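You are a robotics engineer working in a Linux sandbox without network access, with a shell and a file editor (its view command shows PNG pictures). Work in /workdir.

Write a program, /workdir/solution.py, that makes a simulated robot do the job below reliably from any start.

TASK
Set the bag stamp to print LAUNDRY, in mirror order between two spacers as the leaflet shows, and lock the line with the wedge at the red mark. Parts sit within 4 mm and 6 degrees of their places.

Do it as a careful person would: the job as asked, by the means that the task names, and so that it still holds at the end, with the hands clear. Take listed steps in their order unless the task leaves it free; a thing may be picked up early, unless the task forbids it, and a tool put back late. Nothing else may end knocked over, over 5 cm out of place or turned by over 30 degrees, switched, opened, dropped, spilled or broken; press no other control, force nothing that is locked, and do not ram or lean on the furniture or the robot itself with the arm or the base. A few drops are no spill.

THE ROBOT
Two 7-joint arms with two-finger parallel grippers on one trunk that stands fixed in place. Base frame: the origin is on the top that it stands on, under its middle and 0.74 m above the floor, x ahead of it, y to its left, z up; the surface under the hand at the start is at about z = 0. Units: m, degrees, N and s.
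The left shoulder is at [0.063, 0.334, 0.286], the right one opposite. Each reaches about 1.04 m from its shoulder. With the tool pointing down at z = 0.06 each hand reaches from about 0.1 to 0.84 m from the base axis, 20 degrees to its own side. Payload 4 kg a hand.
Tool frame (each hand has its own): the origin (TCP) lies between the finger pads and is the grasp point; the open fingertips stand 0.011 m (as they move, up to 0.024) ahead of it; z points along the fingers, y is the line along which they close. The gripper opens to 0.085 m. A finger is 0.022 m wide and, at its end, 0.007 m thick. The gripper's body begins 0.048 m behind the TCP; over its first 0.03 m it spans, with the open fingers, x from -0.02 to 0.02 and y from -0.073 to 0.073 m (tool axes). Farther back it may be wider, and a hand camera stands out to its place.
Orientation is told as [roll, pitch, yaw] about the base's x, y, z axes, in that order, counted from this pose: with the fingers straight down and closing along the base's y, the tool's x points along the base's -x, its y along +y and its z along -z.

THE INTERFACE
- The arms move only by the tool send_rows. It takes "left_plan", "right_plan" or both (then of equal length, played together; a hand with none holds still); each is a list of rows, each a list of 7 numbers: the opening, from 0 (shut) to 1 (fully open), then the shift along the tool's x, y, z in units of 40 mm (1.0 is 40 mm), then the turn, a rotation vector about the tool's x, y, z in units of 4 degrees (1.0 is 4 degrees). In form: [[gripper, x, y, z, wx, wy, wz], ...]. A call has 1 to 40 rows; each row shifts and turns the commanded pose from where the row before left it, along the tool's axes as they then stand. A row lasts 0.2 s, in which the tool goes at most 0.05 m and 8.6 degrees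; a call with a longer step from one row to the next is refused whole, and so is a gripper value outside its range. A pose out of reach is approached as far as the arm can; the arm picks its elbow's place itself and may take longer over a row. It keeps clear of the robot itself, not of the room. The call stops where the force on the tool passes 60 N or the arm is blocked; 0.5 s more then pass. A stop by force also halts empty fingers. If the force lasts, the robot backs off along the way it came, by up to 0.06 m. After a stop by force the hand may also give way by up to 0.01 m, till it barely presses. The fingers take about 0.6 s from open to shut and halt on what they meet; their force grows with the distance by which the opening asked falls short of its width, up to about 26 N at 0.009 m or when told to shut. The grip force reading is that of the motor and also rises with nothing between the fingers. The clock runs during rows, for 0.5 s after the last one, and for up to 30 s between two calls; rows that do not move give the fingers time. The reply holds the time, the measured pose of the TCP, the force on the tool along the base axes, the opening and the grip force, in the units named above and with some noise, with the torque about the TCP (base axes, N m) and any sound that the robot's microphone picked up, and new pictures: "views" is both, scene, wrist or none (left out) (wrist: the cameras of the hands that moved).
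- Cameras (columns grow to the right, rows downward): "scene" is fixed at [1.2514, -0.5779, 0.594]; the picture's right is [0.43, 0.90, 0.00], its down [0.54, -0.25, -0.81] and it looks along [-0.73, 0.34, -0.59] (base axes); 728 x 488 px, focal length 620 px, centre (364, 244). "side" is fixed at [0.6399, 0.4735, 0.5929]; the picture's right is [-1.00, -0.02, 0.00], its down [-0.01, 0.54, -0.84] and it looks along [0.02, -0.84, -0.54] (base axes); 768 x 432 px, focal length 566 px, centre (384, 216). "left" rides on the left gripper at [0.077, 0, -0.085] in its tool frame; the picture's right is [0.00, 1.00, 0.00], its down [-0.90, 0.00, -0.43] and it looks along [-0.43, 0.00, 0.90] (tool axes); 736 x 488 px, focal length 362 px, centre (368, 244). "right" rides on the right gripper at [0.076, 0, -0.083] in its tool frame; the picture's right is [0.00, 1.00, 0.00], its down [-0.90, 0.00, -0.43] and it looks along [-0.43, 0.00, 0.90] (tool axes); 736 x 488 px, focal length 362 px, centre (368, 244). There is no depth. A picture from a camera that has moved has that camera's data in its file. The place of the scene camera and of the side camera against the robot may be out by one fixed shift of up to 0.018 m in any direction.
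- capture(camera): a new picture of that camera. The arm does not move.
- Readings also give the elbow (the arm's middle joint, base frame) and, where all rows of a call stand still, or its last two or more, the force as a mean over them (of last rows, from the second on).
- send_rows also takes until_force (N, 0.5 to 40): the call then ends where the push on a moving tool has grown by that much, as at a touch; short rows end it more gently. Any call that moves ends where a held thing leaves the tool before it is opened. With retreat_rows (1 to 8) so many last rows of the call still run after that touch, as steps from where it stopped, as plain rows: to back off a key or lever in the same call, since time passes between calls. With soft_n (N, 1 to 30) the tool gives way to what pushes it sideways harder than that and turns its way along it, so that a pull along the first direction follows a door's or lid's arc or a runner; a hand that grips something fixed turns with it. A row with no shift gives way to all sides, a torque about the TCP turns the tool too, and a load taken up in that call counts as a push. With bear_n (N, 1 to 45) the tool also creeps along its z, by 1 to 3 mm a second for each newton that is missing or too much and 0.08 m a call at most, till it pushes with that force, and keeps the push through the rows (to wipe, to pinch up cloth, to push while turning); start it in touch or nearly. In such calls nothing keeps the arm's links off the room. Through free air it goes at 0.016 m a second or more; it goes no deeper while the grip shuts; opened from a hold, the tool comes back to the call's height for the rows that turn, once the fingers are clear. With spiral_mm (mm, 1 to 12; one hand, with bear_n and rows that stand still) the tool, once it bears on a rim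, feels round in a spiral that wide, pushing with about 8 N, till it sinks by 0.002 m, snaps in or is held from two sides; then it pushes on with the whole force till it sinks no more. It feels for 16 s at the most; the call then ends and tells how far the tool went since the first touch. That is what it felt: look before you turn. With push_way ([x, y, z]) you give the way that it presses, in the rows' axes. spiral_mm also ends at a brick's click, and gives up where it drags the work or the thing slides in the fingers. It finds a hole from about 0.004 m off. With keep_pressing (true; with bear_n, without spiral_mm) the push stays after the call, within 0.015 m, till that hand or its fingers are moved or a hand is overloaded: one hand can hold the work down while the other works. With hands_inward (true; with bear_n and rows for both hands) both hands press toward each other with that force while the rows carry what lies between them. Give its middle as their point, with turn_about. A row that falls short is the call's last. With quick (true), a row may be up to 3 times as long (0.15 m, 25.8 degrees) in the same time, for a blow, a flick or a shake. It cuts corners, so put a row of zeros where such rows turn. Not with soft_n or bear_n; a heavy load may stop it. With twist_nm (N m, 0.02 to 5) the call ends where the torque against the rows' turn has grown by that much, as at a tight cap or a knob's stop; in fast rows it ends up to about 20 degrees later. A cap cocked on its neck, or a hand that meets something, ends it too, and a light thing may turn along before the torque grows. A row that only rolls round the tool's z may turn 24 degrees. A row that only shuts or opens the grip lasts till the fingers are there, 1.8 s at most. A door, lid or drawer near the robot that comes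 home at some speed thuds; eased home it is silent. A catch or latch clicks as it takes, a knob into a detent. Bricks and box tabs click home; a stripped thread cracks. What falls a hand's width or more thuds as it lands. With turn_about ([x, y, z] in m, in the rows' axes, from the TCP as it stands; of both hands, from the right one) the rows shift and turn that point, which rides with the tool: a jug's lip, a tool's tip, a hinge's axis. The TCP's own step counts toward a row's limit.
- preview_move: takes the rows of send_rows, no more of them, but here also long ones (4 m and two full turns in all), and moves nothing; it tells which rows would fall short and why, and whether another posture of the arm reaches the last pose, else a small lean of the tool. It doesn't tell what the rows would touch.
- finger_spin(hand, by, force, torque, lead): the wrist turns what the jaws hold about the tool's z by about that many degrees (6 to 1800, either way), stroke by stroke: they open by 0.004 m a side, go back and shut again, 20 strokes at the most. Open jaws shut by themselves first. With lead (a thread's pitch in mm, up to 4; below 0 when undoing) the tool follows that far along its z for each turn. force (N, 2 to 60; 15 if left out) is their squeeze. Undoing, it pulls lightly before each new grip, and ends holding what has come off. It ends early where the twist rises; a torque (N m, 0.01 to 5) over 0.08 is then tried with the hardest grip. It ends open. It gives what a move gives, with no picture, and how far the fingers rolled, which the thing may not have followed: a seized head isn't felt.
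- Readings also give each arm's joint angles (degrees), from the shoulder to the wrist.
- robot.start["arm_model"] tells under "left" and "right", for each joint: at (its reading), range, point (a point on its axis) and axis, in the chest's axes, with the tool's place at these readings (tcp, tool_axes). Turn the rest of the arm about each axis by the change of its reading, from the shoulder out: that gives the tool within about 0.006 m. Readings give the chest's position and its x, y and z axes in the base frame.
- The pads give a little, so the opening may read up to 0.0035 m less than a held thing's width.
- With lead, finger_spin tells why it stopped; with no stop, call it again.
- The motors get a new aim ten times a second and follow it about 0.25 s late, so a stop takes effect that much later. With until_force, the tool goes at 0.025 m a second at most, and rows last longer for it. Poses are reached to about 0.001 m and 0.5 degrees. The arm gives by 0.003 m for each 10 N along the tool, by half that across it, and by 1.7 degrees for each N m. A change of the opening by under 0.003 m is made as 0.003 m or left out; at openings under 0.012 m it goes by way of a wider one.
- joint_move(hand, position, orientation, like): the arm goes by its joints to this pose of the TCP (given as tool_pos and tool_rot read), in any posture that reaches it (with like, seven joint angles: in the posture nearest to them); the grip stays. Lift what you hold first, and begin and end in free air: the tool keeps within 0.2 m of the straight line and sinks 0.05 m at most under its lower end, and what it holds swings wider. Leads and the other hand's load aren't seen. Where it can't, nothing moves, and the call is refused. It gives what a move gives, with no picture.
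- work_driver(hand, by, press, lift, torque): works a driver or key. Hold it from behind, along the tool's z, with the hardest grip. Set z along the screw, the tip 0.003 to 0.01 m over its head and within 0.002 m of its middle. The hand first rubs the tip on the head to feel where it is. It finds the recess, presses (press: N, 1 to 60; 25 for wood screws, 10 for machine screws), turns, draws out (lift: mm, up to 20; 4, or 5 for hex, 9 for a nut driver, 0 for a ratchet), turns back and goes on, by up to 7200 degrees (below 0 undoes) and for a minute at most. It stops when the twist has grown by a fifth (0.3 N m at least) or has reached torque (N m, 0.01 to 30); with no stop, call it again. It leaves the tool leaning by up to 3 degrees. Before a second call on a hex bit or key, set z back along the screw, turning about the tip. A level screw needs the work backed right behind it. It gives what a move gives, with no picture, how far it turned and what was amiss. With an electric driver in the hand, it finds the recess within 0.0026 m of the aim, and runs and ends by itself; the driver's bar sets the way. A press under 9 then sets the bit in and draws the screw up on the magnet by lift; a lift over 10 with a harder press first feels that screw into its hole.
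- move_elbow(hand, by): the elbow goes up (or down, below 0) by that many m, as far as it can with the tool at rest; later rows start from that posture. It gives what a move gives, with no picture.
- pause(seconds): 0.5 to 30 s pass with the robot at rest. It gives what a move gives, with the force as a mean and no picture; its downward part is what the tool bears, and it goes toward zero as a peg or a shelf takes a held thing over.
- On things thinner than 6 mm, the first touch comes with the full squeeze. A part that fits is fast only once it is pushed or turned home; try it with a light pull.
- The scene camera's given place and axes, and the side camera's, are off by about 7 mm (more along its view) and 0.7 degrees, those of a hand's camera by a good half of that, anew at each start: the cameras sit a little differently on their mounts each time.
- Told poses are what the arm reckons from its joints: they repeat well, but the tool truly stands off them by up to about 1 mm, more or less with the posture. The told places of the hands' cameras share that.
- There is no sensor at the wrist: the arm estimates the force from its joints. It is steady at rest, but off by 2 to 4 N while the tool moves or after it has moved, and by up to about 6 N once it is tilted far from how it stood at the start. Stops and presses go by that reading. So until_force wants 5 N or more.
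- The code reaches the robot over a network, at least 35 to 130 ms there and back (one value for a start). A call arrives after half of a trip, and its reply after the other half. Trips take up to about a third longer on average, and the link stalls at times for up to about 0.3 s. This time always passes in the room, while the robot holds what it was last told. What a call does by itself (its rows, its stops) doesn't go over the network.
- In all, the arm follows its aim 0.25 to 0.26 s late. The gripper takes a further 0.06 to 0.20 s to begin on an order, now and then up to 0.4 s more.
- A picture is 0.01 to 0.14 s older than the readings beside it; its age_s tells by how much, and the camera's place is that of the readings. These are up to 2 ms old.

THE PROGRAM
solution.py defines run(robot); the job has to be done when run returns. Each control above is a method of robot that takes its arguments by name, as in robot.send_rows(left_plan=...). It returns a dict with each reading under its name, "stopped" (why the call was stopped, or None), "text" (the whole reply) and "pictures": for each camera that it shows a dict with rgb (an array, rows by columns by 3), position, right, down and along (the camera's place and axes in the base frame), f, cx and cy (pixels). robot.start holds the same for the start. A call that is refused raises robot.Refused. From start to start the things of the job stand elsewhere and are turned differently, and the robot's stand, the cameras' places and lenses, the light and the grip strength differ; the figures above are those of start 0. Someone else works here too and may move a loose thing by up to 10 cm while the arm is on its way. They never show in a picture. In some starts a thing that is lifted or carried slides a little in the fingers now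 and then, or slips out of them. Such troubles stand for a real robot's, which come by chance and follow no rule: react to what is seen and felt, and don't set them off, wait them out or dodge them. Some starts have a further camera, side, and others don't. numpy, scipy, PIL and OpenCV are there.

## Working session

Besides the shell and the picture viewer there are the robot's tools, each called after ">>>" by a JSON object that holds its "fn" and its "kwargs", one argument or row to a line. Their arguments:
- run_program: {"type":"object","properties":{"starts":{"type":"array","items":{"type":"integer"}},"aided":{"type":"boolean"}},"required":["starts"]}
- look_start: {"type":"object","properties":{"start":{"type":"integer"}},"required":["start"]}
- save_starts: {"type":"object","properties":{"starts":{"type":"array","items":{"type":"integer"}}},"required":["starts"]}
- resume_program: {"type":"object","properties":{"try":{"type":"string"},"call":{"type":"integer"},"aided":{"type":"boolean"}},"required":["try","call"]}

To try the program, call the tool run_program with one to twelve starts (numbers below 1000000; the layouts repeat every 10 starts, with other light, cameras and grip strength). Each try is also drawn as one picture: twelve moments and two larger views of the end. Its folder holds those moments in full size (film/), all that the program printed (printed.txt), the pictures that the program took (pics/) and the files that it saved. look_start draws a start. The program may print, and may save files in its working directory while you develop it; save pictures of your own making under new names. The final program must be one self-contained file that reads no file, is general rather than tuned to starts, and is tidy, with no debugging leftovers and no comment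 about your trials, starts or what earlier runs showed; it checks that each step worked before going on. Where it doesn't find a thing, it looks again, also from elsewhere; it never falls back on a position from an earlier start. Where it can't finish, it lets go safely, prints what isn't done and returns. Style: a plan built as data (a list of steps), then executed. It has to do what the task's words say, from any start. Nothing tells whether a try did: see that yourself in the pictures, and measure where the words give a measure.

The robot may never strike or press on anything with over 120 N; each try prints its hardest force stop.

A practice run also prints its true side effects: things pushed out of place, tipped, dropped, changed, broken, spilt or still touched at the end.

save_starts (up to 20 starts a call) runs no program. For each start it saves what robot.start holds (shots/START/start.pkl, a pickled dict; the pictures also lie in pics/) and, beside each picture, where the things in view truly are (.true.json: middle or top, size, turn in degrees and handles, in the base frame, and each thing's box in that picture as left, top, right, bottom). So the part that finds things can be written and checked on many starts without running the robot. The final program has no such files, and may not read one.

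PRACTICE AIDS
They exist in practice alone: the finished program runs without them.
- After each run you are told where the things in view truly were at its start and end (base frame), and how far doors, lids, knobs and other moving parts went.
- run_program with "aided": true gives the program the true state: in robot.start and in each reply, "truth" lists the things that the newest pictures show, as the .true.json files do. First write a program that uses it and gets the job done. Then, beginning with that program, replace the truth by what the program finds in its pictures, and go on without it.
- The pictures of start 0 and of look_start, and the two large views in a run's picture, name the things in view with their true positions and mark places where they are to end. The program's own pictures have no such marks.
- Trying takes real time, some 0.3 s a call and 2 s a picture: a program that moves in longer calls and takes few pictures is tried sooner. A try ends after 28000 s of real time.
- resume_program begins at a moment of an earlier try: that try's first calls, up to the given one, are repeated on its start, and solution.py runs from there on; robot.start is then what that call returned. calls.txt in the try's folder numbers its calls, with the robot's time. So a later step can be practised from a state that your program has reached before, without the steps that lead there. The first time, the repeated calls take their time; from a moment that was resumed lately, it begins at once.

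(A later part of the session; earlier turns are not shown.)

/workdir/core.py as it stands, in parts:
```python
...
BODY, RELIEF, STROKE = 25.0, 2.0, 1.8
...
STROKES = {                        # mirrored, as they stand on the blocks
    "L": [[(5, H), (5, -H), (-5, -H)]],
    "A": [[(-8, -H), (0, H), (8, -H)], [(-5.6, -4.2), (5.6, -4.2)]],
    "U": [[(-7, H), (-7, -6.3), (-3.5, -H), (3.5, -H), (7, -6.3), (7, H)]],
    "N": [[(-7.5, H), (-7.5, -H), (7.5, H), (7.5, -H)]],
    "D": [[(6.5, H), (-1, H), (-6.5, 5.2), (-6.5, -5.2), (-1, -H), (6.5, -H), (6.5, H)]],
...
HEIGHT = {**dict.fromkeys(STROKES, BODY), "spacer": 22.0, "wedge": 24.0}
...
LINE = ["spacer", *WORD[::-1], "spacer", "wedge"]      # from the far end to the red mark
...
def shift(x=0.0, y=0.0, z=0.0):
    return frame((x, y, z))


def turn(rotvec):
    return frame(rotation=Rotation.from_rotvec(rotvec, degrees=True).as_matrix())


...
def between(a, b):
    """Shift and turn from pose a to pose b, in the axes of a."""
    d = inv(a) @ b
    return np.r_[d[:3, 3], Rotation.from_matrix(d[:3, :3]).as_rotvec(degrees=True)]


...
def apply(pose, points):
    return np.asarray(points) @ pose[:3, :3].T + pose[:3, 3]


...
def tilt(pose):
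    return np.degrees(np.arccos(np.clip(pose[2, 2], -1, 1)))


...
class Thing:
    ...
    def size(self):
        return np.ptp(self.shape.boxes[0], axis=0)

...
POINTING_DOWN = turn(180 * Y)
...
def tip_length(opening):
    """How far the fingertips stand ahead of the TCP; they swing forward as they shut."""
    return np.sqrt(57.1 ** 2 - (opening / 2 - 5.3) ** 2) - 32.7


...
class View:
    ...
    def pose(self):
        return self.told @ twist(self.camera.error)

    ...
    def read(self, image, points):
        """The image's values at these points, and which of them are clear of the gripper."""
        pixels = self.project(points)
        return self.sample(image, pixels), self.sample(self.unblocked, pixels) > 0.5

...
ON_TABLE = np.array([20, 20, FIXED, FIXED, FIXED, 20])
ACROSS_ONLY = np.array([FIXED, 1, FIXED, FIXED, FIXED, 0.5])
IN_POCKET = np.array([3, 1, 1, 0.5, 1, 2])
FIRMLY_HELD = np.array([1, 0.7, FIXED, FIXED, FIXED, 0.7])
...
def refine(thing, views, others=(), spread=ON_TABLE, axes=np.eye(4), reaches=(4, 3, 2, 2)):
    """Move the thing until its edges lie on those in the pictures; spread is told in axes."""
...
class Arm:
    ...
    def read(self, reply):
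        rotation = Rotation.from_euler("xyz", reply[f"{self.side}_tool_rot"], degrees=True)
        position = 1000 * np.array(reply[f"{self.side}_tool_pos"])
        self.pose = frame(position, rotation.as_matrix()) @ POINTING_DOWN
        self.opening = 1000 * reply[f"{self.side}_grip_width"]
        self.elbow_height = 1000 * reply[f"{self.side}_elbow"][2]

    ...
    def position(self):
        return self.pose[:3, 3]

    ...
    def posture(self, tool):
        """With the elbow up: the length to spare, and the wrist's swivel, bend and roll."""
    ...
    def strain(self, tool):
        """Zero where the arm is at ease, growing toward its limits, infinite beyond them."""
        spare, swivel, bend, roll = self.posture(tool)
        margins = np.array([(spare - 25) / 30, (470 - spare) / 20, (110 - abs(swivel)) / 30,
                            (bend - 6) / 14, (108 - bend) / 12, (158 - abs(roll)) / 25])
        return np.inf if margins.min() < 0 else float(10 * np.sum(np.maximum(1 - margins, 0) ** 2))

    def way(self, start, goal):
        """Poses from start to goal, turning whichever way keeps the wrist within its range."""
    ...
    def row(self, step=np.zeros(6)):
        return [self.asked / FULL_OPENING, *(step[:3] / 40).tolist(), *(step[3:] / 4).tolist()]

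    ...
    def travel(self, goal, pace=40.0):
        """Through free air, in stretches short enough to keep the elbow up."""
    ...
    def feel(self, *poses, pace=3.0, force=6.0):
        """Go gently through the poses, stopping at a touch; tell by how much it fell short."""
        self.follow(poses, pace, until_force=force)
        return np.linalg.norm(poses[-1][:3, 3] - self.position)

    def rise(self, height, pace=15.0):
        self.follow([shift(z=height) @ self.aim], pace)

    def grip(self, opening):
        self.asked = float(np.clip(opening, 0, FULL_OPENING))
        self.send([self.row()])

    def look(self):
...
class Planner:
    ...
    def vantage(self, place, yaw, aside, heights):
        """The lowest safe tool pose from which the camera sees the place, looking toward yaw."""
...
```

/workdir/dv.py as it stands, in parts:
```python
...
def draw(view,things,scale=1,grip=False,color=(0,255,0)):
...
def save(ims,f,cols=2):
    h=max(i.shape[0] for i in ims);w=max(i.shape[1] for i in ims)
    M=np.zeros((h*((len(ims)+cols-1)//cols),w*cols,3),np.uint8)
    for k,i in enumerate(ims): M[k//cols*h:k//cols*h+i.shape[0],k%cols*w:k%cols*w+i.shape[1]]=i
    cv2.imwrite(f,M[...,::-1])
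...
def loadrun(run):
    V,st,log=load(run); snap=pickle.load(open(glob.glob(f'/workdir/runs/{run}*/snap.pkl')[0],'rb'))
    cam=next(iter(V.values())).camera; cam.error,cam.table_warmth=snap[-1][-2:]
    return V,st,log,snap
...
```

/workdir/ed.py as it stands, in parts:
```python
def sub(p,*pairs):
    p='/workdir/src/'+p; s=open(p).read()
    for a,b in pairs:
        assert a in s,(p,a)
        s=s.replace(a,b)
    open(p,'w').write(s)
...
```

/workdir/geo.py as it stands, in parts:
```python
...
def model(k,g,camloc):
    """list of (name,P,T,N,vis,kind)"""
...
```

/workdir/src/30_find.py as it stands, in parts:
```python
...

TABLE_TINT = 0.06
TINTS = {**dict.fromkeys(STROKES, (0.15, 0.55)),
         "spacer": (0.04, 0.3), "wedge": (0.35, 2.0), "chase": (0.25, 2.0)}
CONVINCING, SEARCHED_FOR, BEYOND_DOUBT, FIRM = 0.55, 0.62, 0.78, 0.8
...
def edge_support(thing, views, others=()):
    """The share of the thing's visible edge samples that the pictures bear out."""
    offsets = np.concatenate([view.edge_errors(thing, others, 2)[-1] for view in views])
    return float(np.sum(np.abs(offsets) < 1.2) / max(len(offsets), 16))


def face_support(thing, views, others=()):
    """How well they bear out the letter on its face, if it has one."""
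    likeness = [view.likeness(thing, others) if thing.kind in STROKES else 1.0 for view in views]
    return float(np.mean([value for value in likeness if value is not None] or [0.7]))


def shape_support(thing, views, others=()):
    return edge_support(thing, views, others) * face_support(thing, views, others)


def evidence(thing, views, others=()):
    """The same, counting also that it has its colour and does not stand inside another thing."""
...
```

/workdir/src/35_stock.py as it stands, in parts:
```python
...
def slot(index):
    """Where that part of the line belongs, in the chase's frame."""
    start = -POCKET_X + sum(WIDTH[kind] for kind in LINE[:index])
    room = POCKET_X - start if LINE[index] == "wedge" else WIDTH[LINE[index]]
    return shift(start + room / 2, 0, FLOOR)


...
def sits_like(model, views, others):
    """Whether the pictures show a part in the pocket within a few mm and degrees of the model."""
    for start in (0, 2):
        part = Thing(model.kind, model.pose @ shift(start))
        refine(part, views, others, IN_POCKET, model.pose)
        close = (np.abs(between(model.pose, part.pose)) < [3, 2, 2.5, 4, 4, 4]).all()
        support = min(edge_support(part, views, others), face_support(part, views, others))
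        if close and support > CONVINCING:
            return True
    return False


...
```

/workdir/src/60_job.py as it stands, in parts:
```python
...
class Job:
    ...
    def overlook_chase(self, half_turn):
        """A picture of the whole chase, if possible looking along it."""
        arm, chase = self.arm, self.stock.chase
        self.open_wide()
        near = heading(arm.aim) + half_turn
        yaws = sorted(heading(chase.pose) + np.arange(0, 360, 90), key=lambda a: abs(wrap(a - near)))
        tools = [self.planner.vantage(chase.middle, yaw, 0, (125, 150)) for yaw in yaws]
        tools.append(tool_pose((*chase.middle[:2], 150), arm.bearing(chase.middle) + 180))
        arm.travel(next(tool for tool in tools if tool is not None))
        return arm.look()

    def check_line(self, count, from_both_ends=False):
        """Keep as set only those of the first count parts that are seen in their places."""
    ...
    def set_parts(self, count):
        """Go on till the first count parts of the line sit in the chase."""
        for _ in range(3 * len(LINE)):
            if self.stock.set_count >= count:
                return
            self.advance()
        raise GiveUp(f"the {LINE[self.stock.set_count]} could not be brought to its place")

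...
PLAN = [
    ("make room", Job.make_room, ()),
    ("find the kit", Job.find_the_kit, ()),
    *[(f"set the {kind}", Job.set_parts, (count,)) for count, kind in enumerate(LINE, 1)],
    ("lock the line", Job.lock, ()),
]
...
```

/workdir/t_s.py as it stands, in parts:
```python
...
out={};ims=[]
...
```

View /workdir/v/a.png

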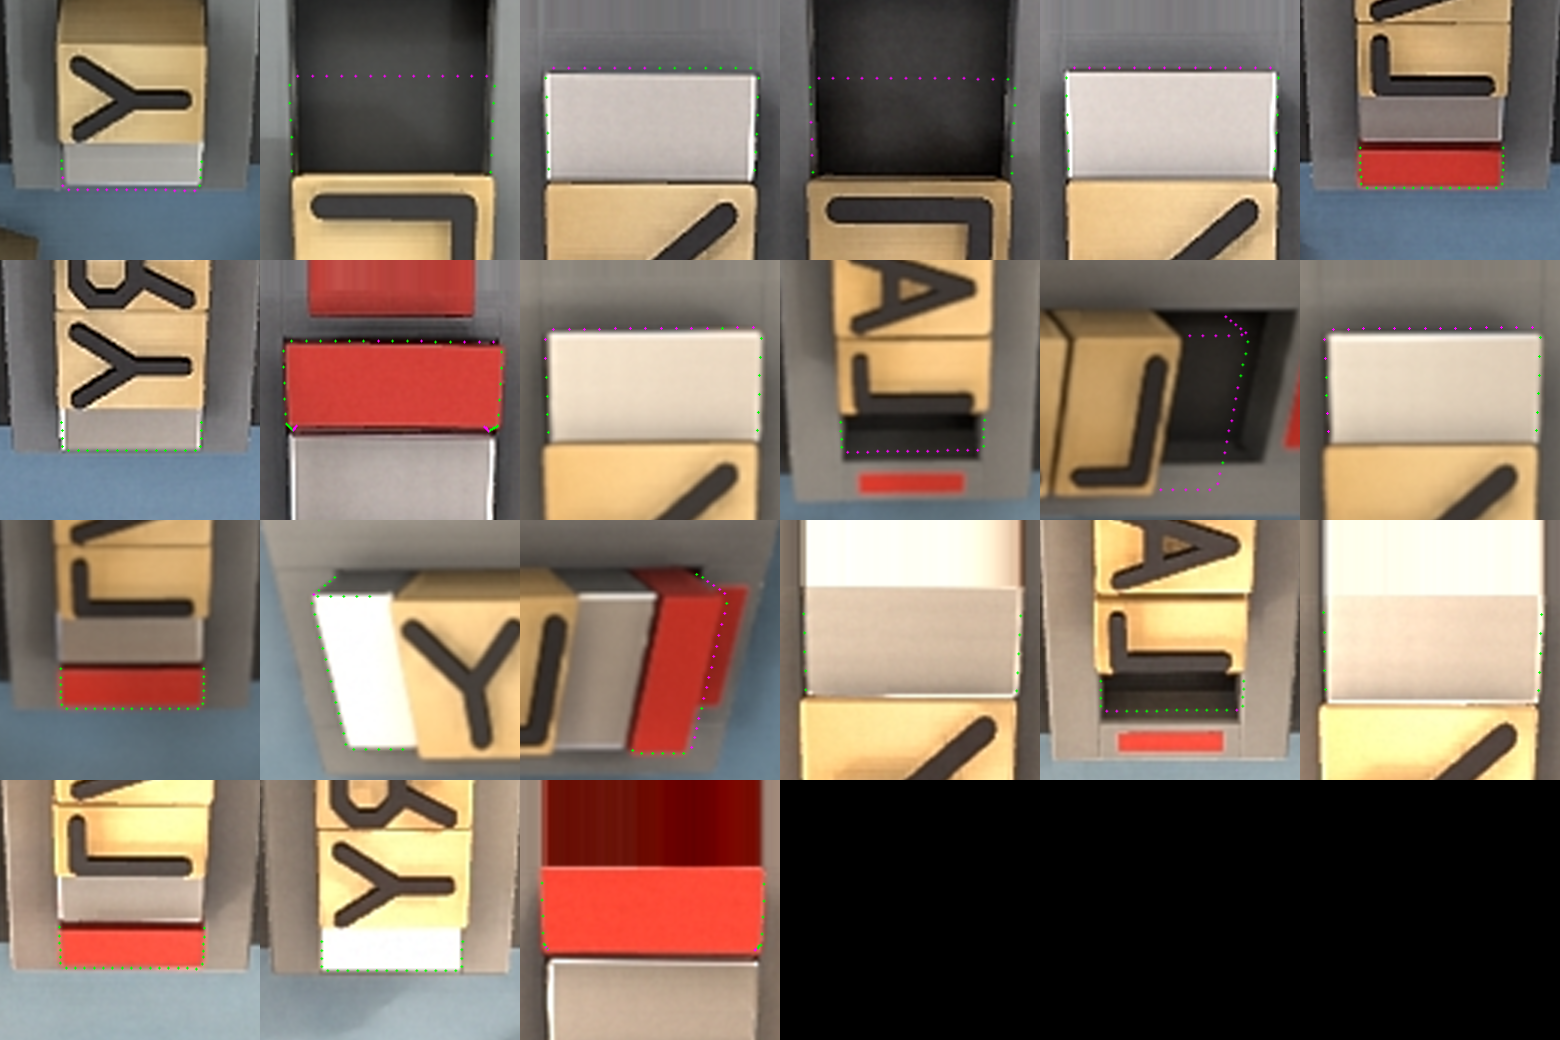

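```bash
cd /workdir; python - <<'E'
from ed import *
sub('35_stock.py',('''    for start in (0, 2):
''','''    top = np.concatenate([view.read(view.image, model.coloured_spots)[0] for view in views])
    if model.kind == "spacer" and np.median(top) < POCKET_SHADE:
        return False
    for start in (0, 2):
'''))
sub('30_find.py',('TABLE_TINT = 0.06\n','TABLE_TINT, POCKET_SHADE = 0.06, 75.0\n'))
sub('60_job.py',('vantage(chase.middle, yaw, 0, (125, 150))','vantage(chase.middle, yaw, 20, (130, 150))'))
E
cat > hooks.py <<'E'


# ======== dev hooks
import pickle as _pickle, traceback as _tb, copy as _copy, time as _time, re as _re
_LOG = open('dbg.txt', 'w'); _N = [0]; _SNAP = []; _REC = []
def _f(p, n=1): return np.round(p, n).tolist()
def _d(*a): print('[%d]' % _N[0], *a, file=_LOG, flush=True)
class _Rec:
    def __init__(s, robot):
        s._r = robot; s.start = robot.start; s.Refused = robot.Refused; s.log = []; s.last = robot.start; s.truth = None; s.hard = ''
    def __getattr__(s, name):
        f = getattr(s._r, name)
        def call(**kw):
            r = f(**kw); _N[0] += 1
            q = {k: v for k, v in r.items() if k != 'pictures'}
            q['pictures'] = {c: {k: v for k, v in p.items() if k != 'rgb'} | {'png': cv2.imencode('.png', p['rgb'])[1]} for c, p in r.get('pictures', {}).items()}
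            s.log.append((name, kw, q))
            if name == 'move_elbow': _d('elbow', _f(kw['by'], 3), s.last['right_elbow'][2], '->', r['right_elbow'][2], 'j3', s.last['right_joint angles'][2], '->', r['right_joint angles'][2], 'tool', _f(1000 * (np.array(r['right_tool_pos']) - s.last['right_tool_pos'])), 'dt', _f(r['t'] - s.last['t']))
            if 't' in r: s.last = r
            if name == 'capture': s.truth = r.get('truth')
            if r.get('stopped'): _d('stop' if 'as was asked' in r['stopped'] else 'STOPPED', r["stopped"][:70])
            for line in r['text'].split('\n'):
                if line and not line.startswith(('t:', 'left_', 'right_', 'right joints allow', 'left joints allow', 'chest', 'taken', 'stopped', 'truth')) and line != s.hard:
                    _d('TEXT', line[:200])
                    if line.startswith('hardest'): s.hard = line
            return r
        return call
def _true(kind, near):
    best = None
    for t in _REC[0].truth or []:
        n = t['name'].split(); k = n[1].upper() if n[0] == 'letter' else {'spacer': 'spacer', 'locking': 'wedge', 'stamp': 'chase'}.get(n[0])
        if k == kind and (best is None or np.linalg.norm(1000 * np.array(t['centre']) - near) < np.linalg.norm(1000 * np.array(best['centre']) - near)): best = t
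    return best
def _vs(t, axes=np.eye(4)):
    mid = apply(t.pose, (t.size[2] + RELIEF * (t.kind in STROKES)) / 2 * Z); b = _true(t.kind, mid)
    return '' if b is None else 'TRUE-est %s tilt %s/%.0f' % (_f((1000 * np.array(b['centre']) - mid) @ axes[:3, :3]), b['tilt'], tilt(t.pose))
def _wrap(cls, name, after):
    f = getattr(cls, name)
    def g(self, *a, **k):
        before = after(self, a, k, None, None)
        r = f(self, *a, **k); after(self, a, k, r, before if before is not None else 0); return r
    setattr(cls, name, g)
def _confirm(s, a, k, r, b):
    if b is None: return a[0].pose
    o = [t for t in s.things + [s.held] if t and t is not a[0]]
    if len(a[1]) < 2 or not r: _d('confirm' if r else 'CONFIRM', a[0].kind, r, _f(between(b, a[0].pose)), round(shape_support(a[0], a[1], o), 2), _vs(a[0]) if a[0].kind != 'chase' else '')
def _hold(s, a, k, r, b):
    if b is None:
        t = Thing(s.stock.held.kind, a[0].tool @ s.hold); tr = _vs(t, a[0].tool)
        fit = refine(t, a, s.stock.things, FIRMLY_HELD, a[0].tool); sup = edge_support(fit, a, s.stock.things)
        if sup < FIRM: _d('UNFIRM', round(sup, 2), tr)
        return s.hold, sup, tr
    _d('hold' if b[1] >= FIRM else 'HOLD', s.stock.held.kind, _f(between(b[0], s.hold)), round(b[1], 2), round(edge_support(s.stock.held, a, s.stock.things), 2), b[2], '->', _vs(s.stock.held, a[0].tool))
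def _feel(s, a, k, r, b):
    if b is not None: _d('feel' if r < 4.5 else 'FEEL', _f(between(a[-1], s.pose)), _f(s.robot.last['right_contact_force']))
def _pick(s, a, k, r, b):
    if b is None:
        _d('PICK', a[0].kind, _f(a[0].middle, 0), 'tilt %.0f cost %.0f lean %.0f w %.0f' % (tilt(a[0].pose), a[1].cost, tilt(a[1].pose @ a[1].grip @ POINTING_DOWN), a[1].width), None if a[1].goal is None else (_f(a[1].goal[:3, 3], 0), round(tilt(a[1].goal))), _f(s.arm.posture(a[1].pose @ a[1].grip), 0))
    else: _d('joints', _f(s.arm.robot.last['right_joint angles'], 0), 'w', round(s.arm.opening, 1))
def _count(s, a, k, r, b):
    if b is None: return
    line = [Thing(LINE[i], s.chase.pose @ slot(i)) for i in range(a[1])]; out = []
    for i, m in enumerate(line):
        if i < a[1] - 1 and len(a[0]) < 2 and i != r: continue
        o = [s.chase, *line[:i], *line[i + 1:]]; p = refine(Thing(m.kind, m.pose), a[0], o, IN_POCKET, m.pose)
        out.append('%s %s %.2f %.2f' % (m.kind, _f(between(m.pose, p.pose)[[0, 1, 2, 5]]), edge_support(p, a[0], o), face_support(p, a[0], o)))
    _d('seated' if r == a[1] else 'SEATED', r, 'of', a[1], '; '.join(out))
def _take(s, a, k, r, b):
    if b is None:
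        _SNAP.append((_N[0], len(a[0]), a[1], a[2], [(t.kind, t.pose) for t in s.loose], s.chase and s.chase.pose, s.set_count, a[0][0].camera.error, a[0][0].camera.table_warmth)); return {id(t) for t in s.loose}, _time.process_time()
    _d('TAKE', len(a[0]), 'missing', s.missing, 'new', [(t.kind, _f(t.middle, 0), round(tilt(t.pose)), round(evidence(t, a[0], s.things), 2), _vs(t)) for t in s.loose if id(t) not in b[0]], 'cpu %.0f' % (_time.process_time() - b[1]))
_wrap(Stock, 'confirm', _confirm); _wrap(Job, 'check_hold', _hold); _wrap(Arm, 'feel', _feel); _wrap(Job, 'pick', _pick)
_wrap(Stock, 'count_seated', _count); _wrap(Stock, 'take', _take)
_print = print
def print(*a, **k):
    if 'file' in k: return _print(*a, **k)
    _print('[%d]' % _N[0], *a); _d('PRINT', *a)
_run = run
def run(robot):
    rec = _Rec(robot); _REC.append(rec)
    try:
        _run(rec)
    except Exception:
        print(_tb.format_exc())
    finally:
        _pickle.dump((robot.start, rec.log), open('rec.pkl', 'wb')); _pickle.dump(_SNAP, open('snap.pkl', 'wb'))
E
cat > xp_pull.py <<'E'


# ======== experiment: press hard, then pull lightly
def _lock(self):
    arm = self.arm
    self.set_parts(len(LINE))
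    top = self.stock.line[-1].pose @ shift(z=HEIGHT["wedge"] + tip_length(0))
    tool = min((top @ turn(yaw * Z) @ POINTING_DOWN for yaw in (0, 180)), key=lambda pose: arm.strain(pose) + len(arm.way(arm.aim, pose)))
    arm.asked = 0.0
    arm.travel(shift(z=25) @ tool)
    arm.feel(shift(z=-2) @ tool, pace=2); _d('Z', arm.position[2] - tool[2, 3])
    for n in (10, 25, 45):
        r = arm.robot.send_rows(right_plan=[arm.row()] * 10, bear_n=n); arm.read(r); arm.aim = arm.pose
        _d('BEAR', n, arm.position[2] - tool[2, 3], r['right_contact_force'], r['text'].split('\n')[-2:])
    arm.travel(shift(z=25) @ tool)
    self.check_line(len(LINE))
    w = self.stock.line[-1]; g = shift(7.5, 0, 13 + tip_length(30))
    tool = min((w.pose @ g @ turn(yaw * Z) @ POINTING_DOWN for yaw in (0, 180)), key=arm.strain)
    arm.asked = 37; arm.travel(shift(z=25) @ tool); arm.feel(tool); arm.grip(20); _d('W', arm.opening)
    for k in range(5):
        arm.rise(1.5); r = arm.robot.pause(seconds=0.5); _d('PULL', arm.position[2] - tool[2, 3], r['right_contact_force'])
    v = arm.look(); _d('WEDGE', _true('wedge', w.middle))
    arm.feel(shift(z=-2) @ tool, pace=1); arm.grip(37); arm.rise(40)
    self.check_line(len(LINE), True)
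PLAN[-1] = ("lock the line", _lock, ())
E
cat > lg.sh <<'E'
#!/bin/sh
# capital-letter events of runs
for d in /workdir/runs/$1*; do echo "== $d"; grep -E '^\[[0-9]+\] [A-Z]' $d/dbg.txt | grep -v -E "PICK.*cost [0-9]{1,2} lean 0 w 30 None" | cut -c1-${2:-230}; done
E
chmod +x lg.sh; ./mk.sh hooks.py xp_pull.py; python t_s.py 2>&1 | tail -12; python t_a.py
```

```text
1736 solution.py
0 [] [6.2, 3.3, 15.9] 1.9 [0.0, 0.0, 40.0]
2 [] [7.3, 3.0, 15.0] 2.0 [0.0, 0.0, 40.0]
3 [] [5.0, 2.6, 18.5] 0.9 [0.0, 0.0, 40.0]
4 [] [4.6, 2.6, 15.3] 1.5 [0.0, 0.0, 40.0]
5 [] [5.0, 2.4, 14.0] 2.3 [0.0, 50.0, 40.0]
6 [] [5.1, 2.2, 15.1] 2.5 [0.0, 0.0, 40.0]
7 [] [5.4, 2.2, 15.2] 1.0 [0.0, 0.0, 40.0]
8 [] [5.2, 2.1, 17.4] 1.2 [0.0, 0.0, 40.0]
11 [] [5.0, 2.8, 15.6] 1.8 [0.0, 0.0, 40.0]
15 [] [4.3, 2.4, 16.8] 0.5 [0.0, 50.0, 40.0]
0 sp:0 Y:52(r714 dinf l10 w30) R:1 D:1 N:60(r790 dinf l30 w30) U:1 A:1 L:56(r745 dinf l20 w18) sp:0 we:51(r629 dinf l0 w10) 8.1
2 sp:0 Y:1 R:56(r762 dinf l20 w30) D:11 N:55(r740 dinf l20 w30) U:1 A:1 L:1 sp:6 we:0 2.1
3 sp:0 Y:0 R:56(r739 dinf l20 w20) D:4 N:1 U:6 A:2 L:5 sp:0 we:0 1.8
4 sp:0 Y:1 R:53(r718 dinf l10 w30) D:1 N:1 U:1 A:1 L:52(r711 dinf l10 w18) sp:3 we:1 2.1
5 sp:12 Y:3 R:67(r847 dinf l40 w20) D:1 N:1 U:4 A:1 L:52(r713 dinf l10 w18) sp:57(r735 dinf l10 w30) we:5 3.5
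6 sp:1 Y:56(r759 dinf l20 w25) R:1 D:1 N:0 U:0 A:13 L:2 sp:1 we:1 1.7
7 sp:1 Y:0 R:2 D:9 N:0 U:6 A:0 L:4 sp:3 we:1 0.2
8 sp:1 Y:1 R:9 D:1 N:0 U:10 A:1 L:60(r825 dinf l30 w30) sp:1 we:8 0.9
11 sp:1 Y:1 R:56(r770 dinf l20 w30) D:0 N:52(r704 dinf l10 w30) U:1 A:1 L:1 sp:1 we:0 2.2
15 sp:11 Y:4 R:67(r848 dinf l40 w20) D:1 N:1 U:3 A:1 L:52(r713 dinf l10 w18) sp:56(r736 dinf l10 w30) we:4 3.4
```

>>> {"fn": "run_program", "kwargs": {
  "starts": [109,105],
  "aided": true
}}

```text
start 109: the program ran to its end; ended at 777 s after 543 calls; force stops 0; side effects: none; picture: runs/009_start109/film.png
truly, at the start (base frame, m): stamp chase middle [0.506, -0.294, 0.011], turned 135.0 degrees; spacer block middle [0.416, -0.128, 0.011], turned 0.0 degrees; letter y block middle [0.632, -0.435, 0.014], turned -67.0 degrees; letter r block middle [0.666, -0.383, 0.014], turned -167.0 degrees; letter d block middle [0.473, -0.102, 0.014], turned 58.0 degrees; letter n block middle [0.757, -0.343, 0.014], turned -76.0 degrees; letter u block middle [0.347, -0.134, 0.014], turned -11.0 degrees; letter a block middle [0.601, -0.274, 0.014], turned 166.0 degrees; letter l block middle [0.656, -0.179, 0.014], turned -3.0 degrees; spacer block middle [0.475, -0.023, 0.011], turned 33.0 degrees; locking wedge middle [0.614, -0.2, 0.012], turned 32.0 degrees; leaflet middle [0.395, -0.493, 0.133], turned 143.0 degrees; letter p block middle [0.496, -0.149, 0.014], turned 135.0 degrees; letter t block middle [0.657, -0.31, 0.014], turned -45.0 degrees; leaflet middle [0.219, -0.743, 0.133], turned -45.0 degrees
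truly, at the end (base frame, m): stamp chase middle [0.507, -0.294, 0.011], turned 134.0 degrees; spacer block middle [0.57, -0.358, 0.021], turned -46.0 degrees; letter y block middle [0.557, -0.344, 0.024], turned 134.0 degrees; letter r block middle [0.541, -0.328, 0.024], turned 134.0 degrees; letter d block middle [0.527, -0.313, 0.024], turned 134.0 degrees; letter n block middle [0.511, -0.298, 0.024], turned -46.0 degrees; letter u block middle [0.495, -0.281, 0.024], turned 134.0 degrees; letter a block middle [0.479, -0.265, 0.024], turned 134.0 degrees; letter l block middle [0.465, -0.25, 0.024], turned 134.0 degrees; spacer block middle [0.454, -0.238, 0.021], turned -46.0 degrees; locking wedge middle [0.444, -0.229, 0.022], turned -46.0 degrees; letter p block middle [0.496, -0.149, 0.014], turned 135.0 degrees; leaflet middle [0.395, -0.493, 0.133], turned 143.0 degrees; letter t block middle [0.657, -0.31, 0.014], turned -45.0 degrees; letter v block middle [0.734, -0.281, 0.014], turned 135.0 degrees; teal t-shirt middle [0.126, 0.14, 0.025], its own corners (two of the hem, then the upper outer ends) [[0.145, 0.192, 0.006], [0.127, 0.133, 0.005], [0.059, 0.161, 0.004], [0.238, 0.09, 0.005]], the middle of its top edge [0.119, 0.083, 0.005], 22% lying open
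[103] Looking again: the D is not where it was.
[222] Looking again: the chase is not where it was.
[333] Looking again: the hand did not get to where it was sent.
[356] Looking again: the hand did not get to where it was sent.
[379] Looking again: the hand did not get to where it was sent.
[402] Looking again: the hand did not get to where it was sent.
[425] Looking again: the hand did not get to where it was sent.
[448] Looking again: the hand did not get to where it was sent.
[471] Looking again: the hand did not get to where it was sent.
[494] Looking again: the hand did not get to where it was sent.
[517] Looking again: the hand did not get to where it was sent.
[540] Looking again: the hand did not get to where it was sent.
[540] Stopped: 10 attempts did not work. Not done: lock the line.

start 105: the program ran to its end; ended at 797 s after 563 calls; force stops 0; side effects: none; picture: runs/009_start105/film.png
truly, at the start (base frame, m): stamp chase middle [0.467, -0.316, 0.011], turned 163.0 degrees; spacer block middle [0.363, -0.08, 0.011], turned 73.0 degrees; letter y block middle [0.46, -0.115, 0.014], turned -23.0 degrees; letter r block middle [0.898, -0.458, 0.014], turned 47.0 degrees; letter d block middle [0.445, -0.033, 0.014], turned -125.0 degrees; letter n block middle [0.688, -0.362, 0.014], turned 88.0 degrees; letter u block middle [0.502, -0.085, 0.014], turned 68.0 degrees; letter a block middle [0.608, -0.124, 0.014], turned 134.0 degrees; letter l block middle [0.754, -0.497, 0.014], turned 35.0 degrees; spacer block middle [0.796, -0.309, 0.011], turned -13.0 degrees; locking wedge middle [0.326, -0.245, 0.012], turned 55.0 degrees; leaflet middle [0.371, -0.55, 0.133], turned 143.0 degrees; letter p block middle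 [0.496, -0.149, 0.014], turned 135.0 degrees; leaflet middle [0.218, -0.743, 0.133], turned -45.0 degrees; letter t block middle [0.657, -0.31, 0.014], turned -45.0 degrees; teal t-shirt middle [0.126, 0.14, 0.025], its own corners (two of the hem, then the upper outer ends) [[0.145, 0.192, 0.006], [0.127, 0.133, 0.005], [0.059, 0.161, 0.004], [0.238, 0.09, 0.005]], the middle of its top edge [0.119, 0.083, 0.005], 22% lying open
truly, at the end (base frame, m): stamp chase middle [0.468, -0.316, 0.011], turned 163.0 degrees; spacer block middle [0.553, -0.342, 0.021], turned -17.0 degrees; letter y block middle [0.535, -0.337, 0.024], turned 163.0 degrees; letter r block middle [0.513, -0.33, 0.024], turned 163.0 degrees; letter d block middle [0.494, -0.324, 0.024], turned 163.0 degrees; letter n block middle [0.473, -0.317, 0.024], turned 163.0 degrees; letter u block middle [0.451, -0.311, 0.024], turned 163.0 degrees; letter a block middle [0.429, -0.304, 0.024], turned 163.0 degrees; letter l block middle [0.409, -0.298, 0.024], turned 163.0 degrees; spacer block middle [0.394, -0.293, 0.021], turned -17.0 degrees; locking wedge middle [0.382, -0.288, 0.022], turned -18.0 degrees; letter p block middle [0.495, -0.15, 0.014], turned 135.0 degrees; leaflet middle [0.371, -0.55, 0.133], turned 143.0 degrees; letter t block middle [0.657, -0.31, 0.014], turned -45.0 degrees; letter v block middle [0.734, -0.281, 0.014], turned 135.0 degrees; teal t-shirt middle [0.126, 0.14, 0.025], its own corners (two of the hem, then the upper outer ends) [[0.145, 0.192, 0.006], [0.127, 0.133, 0.005], [0.059, 0.161, 0.004], [0.238, 0.09, 0.005]], the middle of its top edge [0.119, 0.083, 0.005], 22% lying open
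[96] Looking again: the R does not lie as it was set down.
[182] Looking again: the fingers missed the U.
[351] Looking again: the hand did not get to where it was sent.
[375] Looking again: the hand did not get to where it was sent.
[398] Looking again: the hand did not get to where it was sent.
[421] Looking again: the hand did not get to where it was sent.
[444] Looking again: the hand did not get to where it was sent.
[467] Looking again: the hand did not get to where it was sent.
[490] Looking again: the hand did not get to where it was sent.
[513] Looking again: the hand did not get to where it was sent.
[537] Looking again: the hand did not get to where it was sent.
[560] Looking again: the hand did not get to where it was sent.
[560] Stopped: 10 attempts did not work. Not done: lock the line.
```

```bash
cd /workdir; grep -v -E "feel|joints|confirm chase|\] stop" runs/009_start109/dbg.txt | cut -c1-200 | awk -F'[][]' '$2<345'
```

```text
[22] TAKE 6 missing [] new [('spacer', [416.0, -128.0, 11.0], 0, 0.78, 'TRUE-est [0.3, 0.2, 0.0] tilt 0/0'), ('spacer', [475.0, -24.0, 11.0], 180, 0.78, 'TRUE-est [0.2, 0.8, 0.0] tilt 0/180'), ('wedge
[34] TAKE 4 missing [] new [] cpu 0
[34] PICK spacer [416.0, -128.0, 11.0] tilt 0 cost 0 lean 0 w 30 None [327.0, 0.0, 29.0, -30.0]
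[38] confirm spacer True [0.1, -0.1, 0.0, -0.0, -0.0, 0.3] 0.85 TRUE-est [0.3, 0.0, 0.0] tilt 0/0
[45] hold spacer [-0.4, 0.2, 0.0, 0.0, -0.0, 0.0] 0.92 0.92 TRUE-est [0.3, 0.0, 0.2] tilt 0/0 -> TRUE-est [-0.2, -0.2, 0.2] tilt 0/0
[48] hold spacer [0.0, -0.0, 0.0, -0.0, -0.0, -0.0] 0.95 0.95 TRUE-est [0.0, -0.6, -0.4] tilt 0/0 -> TRUE-est [0.1, -0.6, -0.4] tilt 0/0
[56] seated 1 of 1 spacer [0.9, 0.3, 0.7, -0.0] 1.00 1.00
[56] PICK Y [632.0, -436.0, 13.0] tilt 0 cost 2 lean 0 w 30 None [150.0, 0.0, 52.0, 123.0]
[60] confirm Y True [-0.4, 0.0, -0.0, 0.0, -0.0, -0.1] 0.89 TRUE-est [-0.3, 0.4, 0.5] tilt 0/0
[68] hold Y [-0.2, -0.0, -0.0, 0.0, 0.0, -0.1] 1.0 1.0 TRUE-est [0.0, -0.4, -0.2] tilt 0/0 -> TRUE-est [-0.2, -0.4, -0.2] tilt 0/0
[71] hold Y [0.0, -0.0, -0.0, 0.0, 0.0, -0.0] 1.0 1.0 TRUE-est [0.1, 0.3, -0.5] tilt 0/0 -> TRUE-est [0.1, 0.3, -0.5] tilt 0/0
[79] seated 2 of 2 Y [0.9, -0.2, 0.3, 0.3] 1.00 0.96
[79] PICK R [666.0, -384.0, 13.0] tilt 0 cost 1 lean 0 w 30 None [126.0, -0.0, 56.0, 18.0]
[82] confirm R True [0.2, -0.2, -0.0, 0.0, -0.0, -0.1] 0.95 TRUE-est [-0.0, 0.8, 0.5] tilt 0/0
[89] hold R [-0.3, 0.1, 0.0, -0.0, -0.0, 0.1] 0.82 0.82 TRUE-est [0.6, -0.5, 0.2] tilt 0/0 -> TRUE-est [0.3, -0.7, 0.2] tilt 0/0
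[92] hold R [0.0, 0.0, 0.0, -0.0, 0.0, 0.1] 0.81 0.81 TRUE-est [-0.4, 0.2, -0.6] tilt 0/0 -> TRUE-est [-0.4, 0.2, -0.6] tilt 0/0
[100] seated 3 of 3 R [0.2, -0.3, 0.2, -0.0] 1.00 0.97
[100] PICK D [473.0, -102.0, 12.0] tilt 0 cost 1 lean 0 w 30 None [258.0, 0.0, 37.0, 29.0]
[103] CONFIRM D False [0.0, 0.0, 0.0, 0.0, 0.0, 0.0] -0.0 TRUE-est [-80.1, 38.3, 0.5] tilt 0/0
[103] PRINT Looking again: the D is not where it was.
[117] CONFIRM D False [0.0, 0.0, 0.0, 0.0, 0.0, 0.0] 0.0 TRUE-est [-80.1, 38.3, 0.5] tilt 0/0
[117] TAKE 4 missing [] new [('D', [393.0, -64.0, 13.0], 0, 0.9, 'TRUE-est [0.0, -0.2, 0.5] tilt 0/0')] cpu 1
[120] seated 3 of 3 R [0.1, -0.5, -0.2, -0.2] 1.00 0.96
[120] PICK D [393.0, -64.0, 13.0] tilt 0 cost 9 lean 0 w 30 None [303.0, -0.0, 32.0, 19.0]
[124] confirm D True [-0.2, -0.0, -0.0, -0.0, 0.0, 0.4] 0.91 TRUE-est [0.1, -0.1, 0.5] tilt 0/0
[131] hold D [0.5, -0.1, -0.0, -0.0, 0.0, -0.0] 0.92 0.92 TRUE-est [0.4, 0.4, -0.1] tilt 0/0 -> TRUE-est [-0.1, 0.3, -0.1] tilt 0/0
[134] hold D [0.0, 0.0, -0.0, -0.0, -0.0, -0.1] 0.93 0.93 TRUE-est [0.2, 0.5, -0.1] tilt 0/0 -> TRUE-est [0.2, 0.5, -0.1] tilt 0/0
[142] seated 4 of 4 D [0.5, -0.3, 0.1, 0.2] 0.98 0.91
[142] PICK N [757.0, -344.0, 13.0] tilt 0 cost 11 lean 0 w 30 None [36.0, 0.0, 74.0, -75.0]
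[146] confirm N True [0.4, 0.1, -0.0, -0.0, -0.0, 0.3] 0.88 TRUE-est [-0.0, 0.3, 0.5] tilt 0/0
[153] hold N [-0.1, 0.1, -0.0, -0.0, -0.0, 0.0] 0.89 0.89 TRUE-est [0.4, 0.1, -0.1] tilt 0/0 -> TRUE-est [0.3, 0.0, -0.1] tilt 0/0
[156] hold N [-0.0, 0.0, -0.0, -0.0, -0.0, 0.0] 0.85 0.85 TRUE-est [-0.6, -0.6, -0.2] tilt 0/0 -> TRUE-est [-0.6, -0.6, -0.2] tilt 0/0
[164] seated 5 of 5 N [0.6, 0.4, -0.2, -0.0] 1.00 0.93
[164] PICK U [347.0, -134.0, 12.0] tilt 0 cost 2 lean 0 w 30 None [381.0, 0.0, 22.0, -45.0]
[167] confirm U True [0.0, 0.4, -0.0, 0.0, 0.0, -0.1] 0.93 TRUE-est [-0.2, -0.7, 0.5] tilt 0/0
[175] UNFIRM 0.69 TRUE-est [0.4, 0.2, 2.2] tilt 1/0
[175] HOLD U [0.3, -0.1, -2.4, 0.1, -0.6, 0.1] 0.69 0.81 TRUE-est [0.4, 0.2, 2.2] tilt 1/0 -> TRUE-est [0.2, 0.1, -0.2] tilt 1/1
[178] hold U [-0.1, 0.0, 0.0, 0.0, 0.0, 0.0] 0.86 0.86 TRUE-est [-0.3, -0.1, -0.5] tilt 0/0 -> TRUE-est [-0.2, -0.1, -0.5] tilt 0/0
[186] seated 6 of 6 U [0.6, 0.1, 0.2, -0.1] 0.98 0.96
[186] PICK A [601.0, -274.0, 13.0] tilt 0 cost 0 lean 0 w 30 None [188.0, -0.0, 46.0, -20.0]
[190] confirm A True [0.5, -0.1, -0.0, 0.0, -0.0, 0.0] 0.92 TRUE-est [0.1, -0.2, 0.5] tilt 0/0
[197] hold A [-0.8, 0.0, -0.0, 0.0, 0.0, -0.1] 0.94 0.94 TRUE-est [0.1, -0.0, 0.1] tilt 0/0 -> TRUE-est [-0.7, -0.1, 0.1] tilt 0/0
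[200] hold A [-0.0, 0.0, -0.0, 0.0, 0.0, -0.1] 0.96 0.96 TRUE-est [0.2, -0.2, 0.0] tilt 0/0 -> TRUE-est [0.2, -0.2, 0.0] tilt 0/0
[208] seated 7 of 7 A [0.5, 0.2, -0.1, -0.0] 1.00 0.86
[208] PICK L [657.0, -179.0, 13.0] tilt 0 cost 1 lean 0 w 30 None [114.0, 0.0, 58.0, -17.0]
[211] confirm L True [-0.2, 0.4, -0.0, -0.0, 0.0, 0.0] 0.92 TRUE-est [-0.4, -0.5, 0.5] tilt 0/0
[219] UNFIRM 0.38 TRUE-est [0.4, 0.1, 4.0] tilt 1/0
[219] HOLD L [0.6, -0.1, -4.0, 0.0, -0.9, 0.0] 0.38 0.89 TRUE-est [0.4, 0.1, 4.0] tilt 1/0 -> TRUE-est [-0.0, 0.0, -0.0] tilt 1/1
[222] hold L [0.0, -0.0, -0.0, -0.0, -0.0, -0.0] 0.95 0.95 TRUE-est [0.1, -0.3, -0.6] tilt 0/0 -> TRUE-est [0.1, -0.3, -0.6] tilt 0/0
[222] CONFIRM chase False [0.0, 0.0, 0.0, 0.0, 0.0, 0.0] 0.52 
[222] PRINT Looking again: the chase is not where it was.
[227] FEEL [-1.1, 0.6, -9.5, 0.0, 0.0, 0.0] [0.4, 0.2, 0.3]
[241] TAKE 4 missing [] new [('L', [611.0, -448.0, 13.0], 0, 0.91, 'TRUE-est [-0.2, 0.3, 0.5] tilt 0/0')] cpu 0
[253] TAKE 4 missing [] new [] cpu 0
[256] seated 7 of 7 A [0.4, 0.2, -0.1, 0.2] 1.00 0.94
[256] PICK L [611.0, -448.0, 13.0] tilt 0 cost 0 lean 0 w 30 None [171.0, -0.0, 49.0, -45.0]
[260] confirm L True [-0.2, 0.0, -0.0, -0.0, -0.0, 0.0] 0.89 TRUE-est [-0.3, 0.5, 0.5] tilt 0/0
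[267] hold L [-0.3, 0.1, -0.0, -0.0, -0.0, -0.0] 0.94 0.94 TRUE-est [0.2, 0.3, 0.1] tilt 1/0 -> TRUE-est [-0.1, 0.3, 0.1] tilt 1/0
[270] hold L [0.0, 0.0, 0.0, -0.0, 0.0, 0.1] 0.83 0.83 TRUE-est [-0.2, -0.1, 0.1] tilt 0/0 -> TRUE-est [-0.2, -0.1, 0.1] tilt 0/0
[271] FEEL [0.4, -0.2, -7.7, 0.2, -0.0, -0.2] [-0.1, 1.6, 1.2]
[274] hold L [-0.0, -0.0, -0.0, 0.0, 0.0, -0.0] 0.83 0.83 TRUE-est [0.1, 0.1, 0.3] tilt 0/1 -> TRUE-est [0.1, 0.1, 0.3] tilt 0/1
[282] seated 8 of 8 L [0.7, -0.0, 0.1, -0.2] 0.66 0.72
[282] PICK spacer [475.0, -23.0, 11.0] tilt 180 cost 1 lean 0 w 30 None [221.0, 0.0, 42.0, -3.0]
[285] confirm spacer True [-0.3, -0.3, -0.0, -0.0, -0.0, 0.1] 0.81 TRUE-est [-0.0, -0.1, 0.0] tilt 0/0
[292] hold spacer [0.2, 0.0, -0.0, -0.0, -0.0, 0.1] 0.92 0.92 TRUE-est [0.0, -0.1, 0.0] tilt 1/0 -> TRUE-est [0.2, -0.1, 0.0] tilt 1/0
[295] hold spacer [-0.1, 0.1, -0.0, -0.0, -0.0, 0.4] 1.0 1.0 TRUE-est [-0.3, 0.2, -0.0] tilt 0/0 -> TRUE-est [-0.5, 0.1, -0.0] tilt 0/0
[303] SEATED 8 of 9 spacer [-0.1, 0.2, 0.0, -0.2] 1.00 1.00
[307] seated 9 of 9 spacer [0.1, 0.3, 0.0, -0.1] 1.00 1.00; Y [0.4, -0.3, 0.0, -0.1] 0.99 0.95; R [0.1, -0.2, -0.0, 0.0] 1.00 0.93; D [0.3, -0.3, 0.0, -0.2] 1.00 0.92; N [0.0, 0.2, -0.2, -0.3] 1.00 0.
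[307] PICK wedge [614.0, -200.0, 12.0] tilt 0 cost 1 lean 0 w 30 None [170.0, -0.0, 49.0, 19.0]
[310] confirm wedge True [0.2, -0.4, -0.0, 0.0, -0.0, 0.1] 1.0 TRUE-est [0.5, 0.2, -0.0] tilt 0/0
[317] hold wedge [-0.7, 0.1, -0.0, 0.0, -0.0, -0.0] 1.0 1.0 TRUE-est [0.5, 0.4, -0.5] tilt 0/0 -> TRUE-est [-0.2, 0.3, -0.5] tilt 0/0
[320] hold wedge [-0.2, 0.0, -0.0, -0.0, -0.0, 0.0] 1.0 1.0 TRUE-est [-0.6, -0.0, 0.1] tilt 0/0 -> TRUE-est [-0.7, -0.0, 0.1] tilt 0/0
[327] seated 10 of 10 wedge [1.0, -0.4, -0.0, -0.3] 1.00 1.00
[329] Z -0.2525880744156268
[330] BEAR 10 -0.3525880744156282 [-2.1, 0.0, 10.1] ['chest position: [-0.0, 0.0, 0.2857]', 'chest axes: [[1.0, 0.0, 0.0001], [0.0, 1.0, -0.0001], [-0.0001, 0.0001, 1.0]]']
[331] BEAR 25 -0.45258807441562254 [-6.1, -1.1, 26.4] ['chest position: [-0.0001, 0.0, 0.2857]', 'chest axes: [[1.0, 0.0, 0.0004], [0.0, 1.0, -0.0002], [-0.0004, 0.0002, 1.0]]']
[332] BEAR 45 -0.552588074415624 [-10.1, -1.1, 44.0] ['chest position: [-0.0002, 0.0001, 0.2857]', 'chest axes: [[1.0, 0.0, 0.0006], [0.0, 1.0, -0.0003], [-0.0006, 0.0003, 1.0]]']
[333] PRINT Looking again: the hand did not get to where it was sent.
```

```bash
cd /workdir; grep -E "^\[[0-9]+\] [A-Z]|elbow" runs/009_start105/dbg.txt | cut -c1-200 | awk -F'[][]' '$2<345' | grep -v -E "PICK.*cost [0-9]{1,2} lean 0 w 30 None"; sed -n '/^\[17[0-9]\] PICK/,/^\[183\]/p' runs/009_start105/dbg.txt | cut -c1-200 | head; grep -c elbow runs/009_start109/dbg.txt; grep "confirm chase" runs/009*/dbg.txt | awk '{print $NF}' | sort | head -12 | tr '\n' ' '
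cat > t_d.py <<'E'
from dv import *
ims=[]
V,st,log,snap=loadrun('009_start109')
ch=Thing('chase',[s for s in snap if s[5] is not None][2][5]); line=lambda c:[Thing(LINE[i],ch.pose@slot(i)) for i in range(c)]
v=V[222]; refine(ch,[V[219]],line(7),ACROSS_ONLY,ch.pose); 
L=Thing('L',ch.pose@slot(7)@shift(3.5,0,14))
ims.append(draw(v,[ch,L]+line(7)))
v=V[303]; refine(ch,[v],line(9),ON_TABLE,ch.pose);ims.append(draw(v,[ch])); print(v.read(v.image,line(9)[-1].coloured_spots)[0].mean(1))
V,st,log,snap=loadrun('009_start105'); ims.append(V[96].rgb); 
k=max(n for n in V if n<182); ims.append(V[k].rgb)
save(ims,'v/a.png',2)
E
python t_d.py
```

```text
[22] TAKE 6 missing [] new [('spacer', [795.0, -308.0, 11.0], 0, 0.87, 'TRUE-est [0.6, -0.9, 0.0] tilt 0/0'), ('spacer', [362.0, -79.0, 11.0], 0, 0.8, 'TRUE-est [0.7, -0.6, 0.0] tilt 0/0'), ('wedge', 
[34] TAKE 4 missing [] new [] cpu 0
[79] PICK R [898.0, -457.0, 12.0] tilt 0 cost 67 lean 40 w 20 ([640.0, -220.0, 0.0], 0) [51.0, -43.0, 41.0, 109.0]
[90] UNFIRM 0.4 TRUE-est [-0.7, -0.5, 1.4] tilt 0/0
[90] HOLD R [-0.3, -1.0, -2.6, 7.9, 0.2, 0.1] 0.4 0.99 TRUE-est [-0.7, -0.5, 1.4] tilt 0/0 -> TRUE-est [-0.3, -0.3, -2.6] tilt 0/8
[96] CONFIRM R False [0.0, 0.0, 0.0, 0.0, 0.0, 0.0] 0.19 TRUE-est [-1.0, 1.0, 0.5] tilt 0/0
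[96] PRINT Looking again: the R does not lie as it was set down.
[110] TAKE 4 missing [] new [] cpu 0
[182] PRINT Looking again: the fingers missed the U.
[196] CONFIRM U False [0.0, 0.0, 0.0, 0.0, 0.0, 0.0] 0.0 TRUE-est [-23.1, 60.3, 0.5] tilt 0/0
[196] TAKE 4 missing [] new [('U', [477.0, -24.0, 12.0], 0, 0.92, 'TRUE-est [0.8, -0.5, 0.5] tilt 0/0')] cpu 1
[243] PICK L [753.0, -496.0, 12.0] tilt 0 cost 52 lean 10 w 18 ([588.0, -445.0, 0.0], 0) [62.0, -8.0, 59.0, 132.0]
[273] UNFIRM 0.43 TRUE-est [1.0, 0.8, 3.2] tilt 0/0
[273] HOLD L [0.2, -0.2, -4.1, 0.0, 1.0, 0.1] 0.43 1.0 TRUE-est [1.0, 0.8, 3.2] tilt 0/0 -> TRUE-est [1.4, 1.1, -0.9] tilt 0/1
[284] PICK spacer [796.0, -308.0, 11.0] tilt 0 cost 57 lean 10 w 30 ([630.0, -400.0, 0.0], 0) [55.0, -3.0, 58.0, -18.0]
[294] UNFIRM 0.45 TRUE-est [0.7, -0.1, 0.2] tilt 0/0
[294] HOLD spacer [0.5, -0.1, -1.4, 0.0, -1.0, 0.0] 0.45 1.0 TRUE-est [0.7, -0.1, 0.2] tilt 0/0 -> TRUE-est [1.2, -0.0, -1.1] tilt 0/1
[321] SEATED 8 of 9 spacer [-0.4, 0.2, 0.2, -0.3] 1.00 1.00
[176] PICK U [501.0, -84.0, 13.0] tilt 0 cost 3 lean 0 w 30 None [226.0, 0.0, 41.0, -141.0]
[179] confirm U True [-0.2, -0.4, -0.0, -0.0, -0.0, -0.5] 0.93 TRUE-est [0.9, -0.7, 0.5] tilt 0/0
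[181] feel [0.3, -0.7, 1.1, -0.2, -0.0, 0.0] [-1.5, 0.3, -0.1]
[182] PRINT Looking again: the fingers missed the U.
[196] CONFIRM U False [0.0, 0.0, 0.0, 0.0, 0.0, 0.0] 0.0 TRUE-est [-23.1, 60.3, 0.5] tilt 0/0
[196] TAKE 4 missing [] new [('U', [477.0, -24.0, 12.0], 0, 0.92, 'TRUE-est [0.8, -0.5, 0.5] tilt 0/0')] cpu 1
[199] confirm chase True [-0.3, 0.1, 0.0, -0.0, 0.0, -0.0] 1.0 
[199] seated 5 of 5 N [-0.3, -0.5, -0.3, -0.1] 0.99 0.78
[199] PICK U [477.0, -24.0, 12.0] tilt 0 cost 7 lean 0 w 30 None [213.0, -0.0, 43.0, -146.0]
[204] confirm U True [0.1, -0.3, -0.0, -0.0, -0.0, -0.0] 0.93 TRUE-est [0.5, -0.4, 0.5] tilt 0/0
0
0.59 0.63 0.68 0.77 0.77 0.81 0.81 0.81 0.82 0.83 0.84 0.85 [124.633606 124.43064  127.91355  124.07137  124.33059  128.71706
 124.89426  125.79716  129.99707 ]
```

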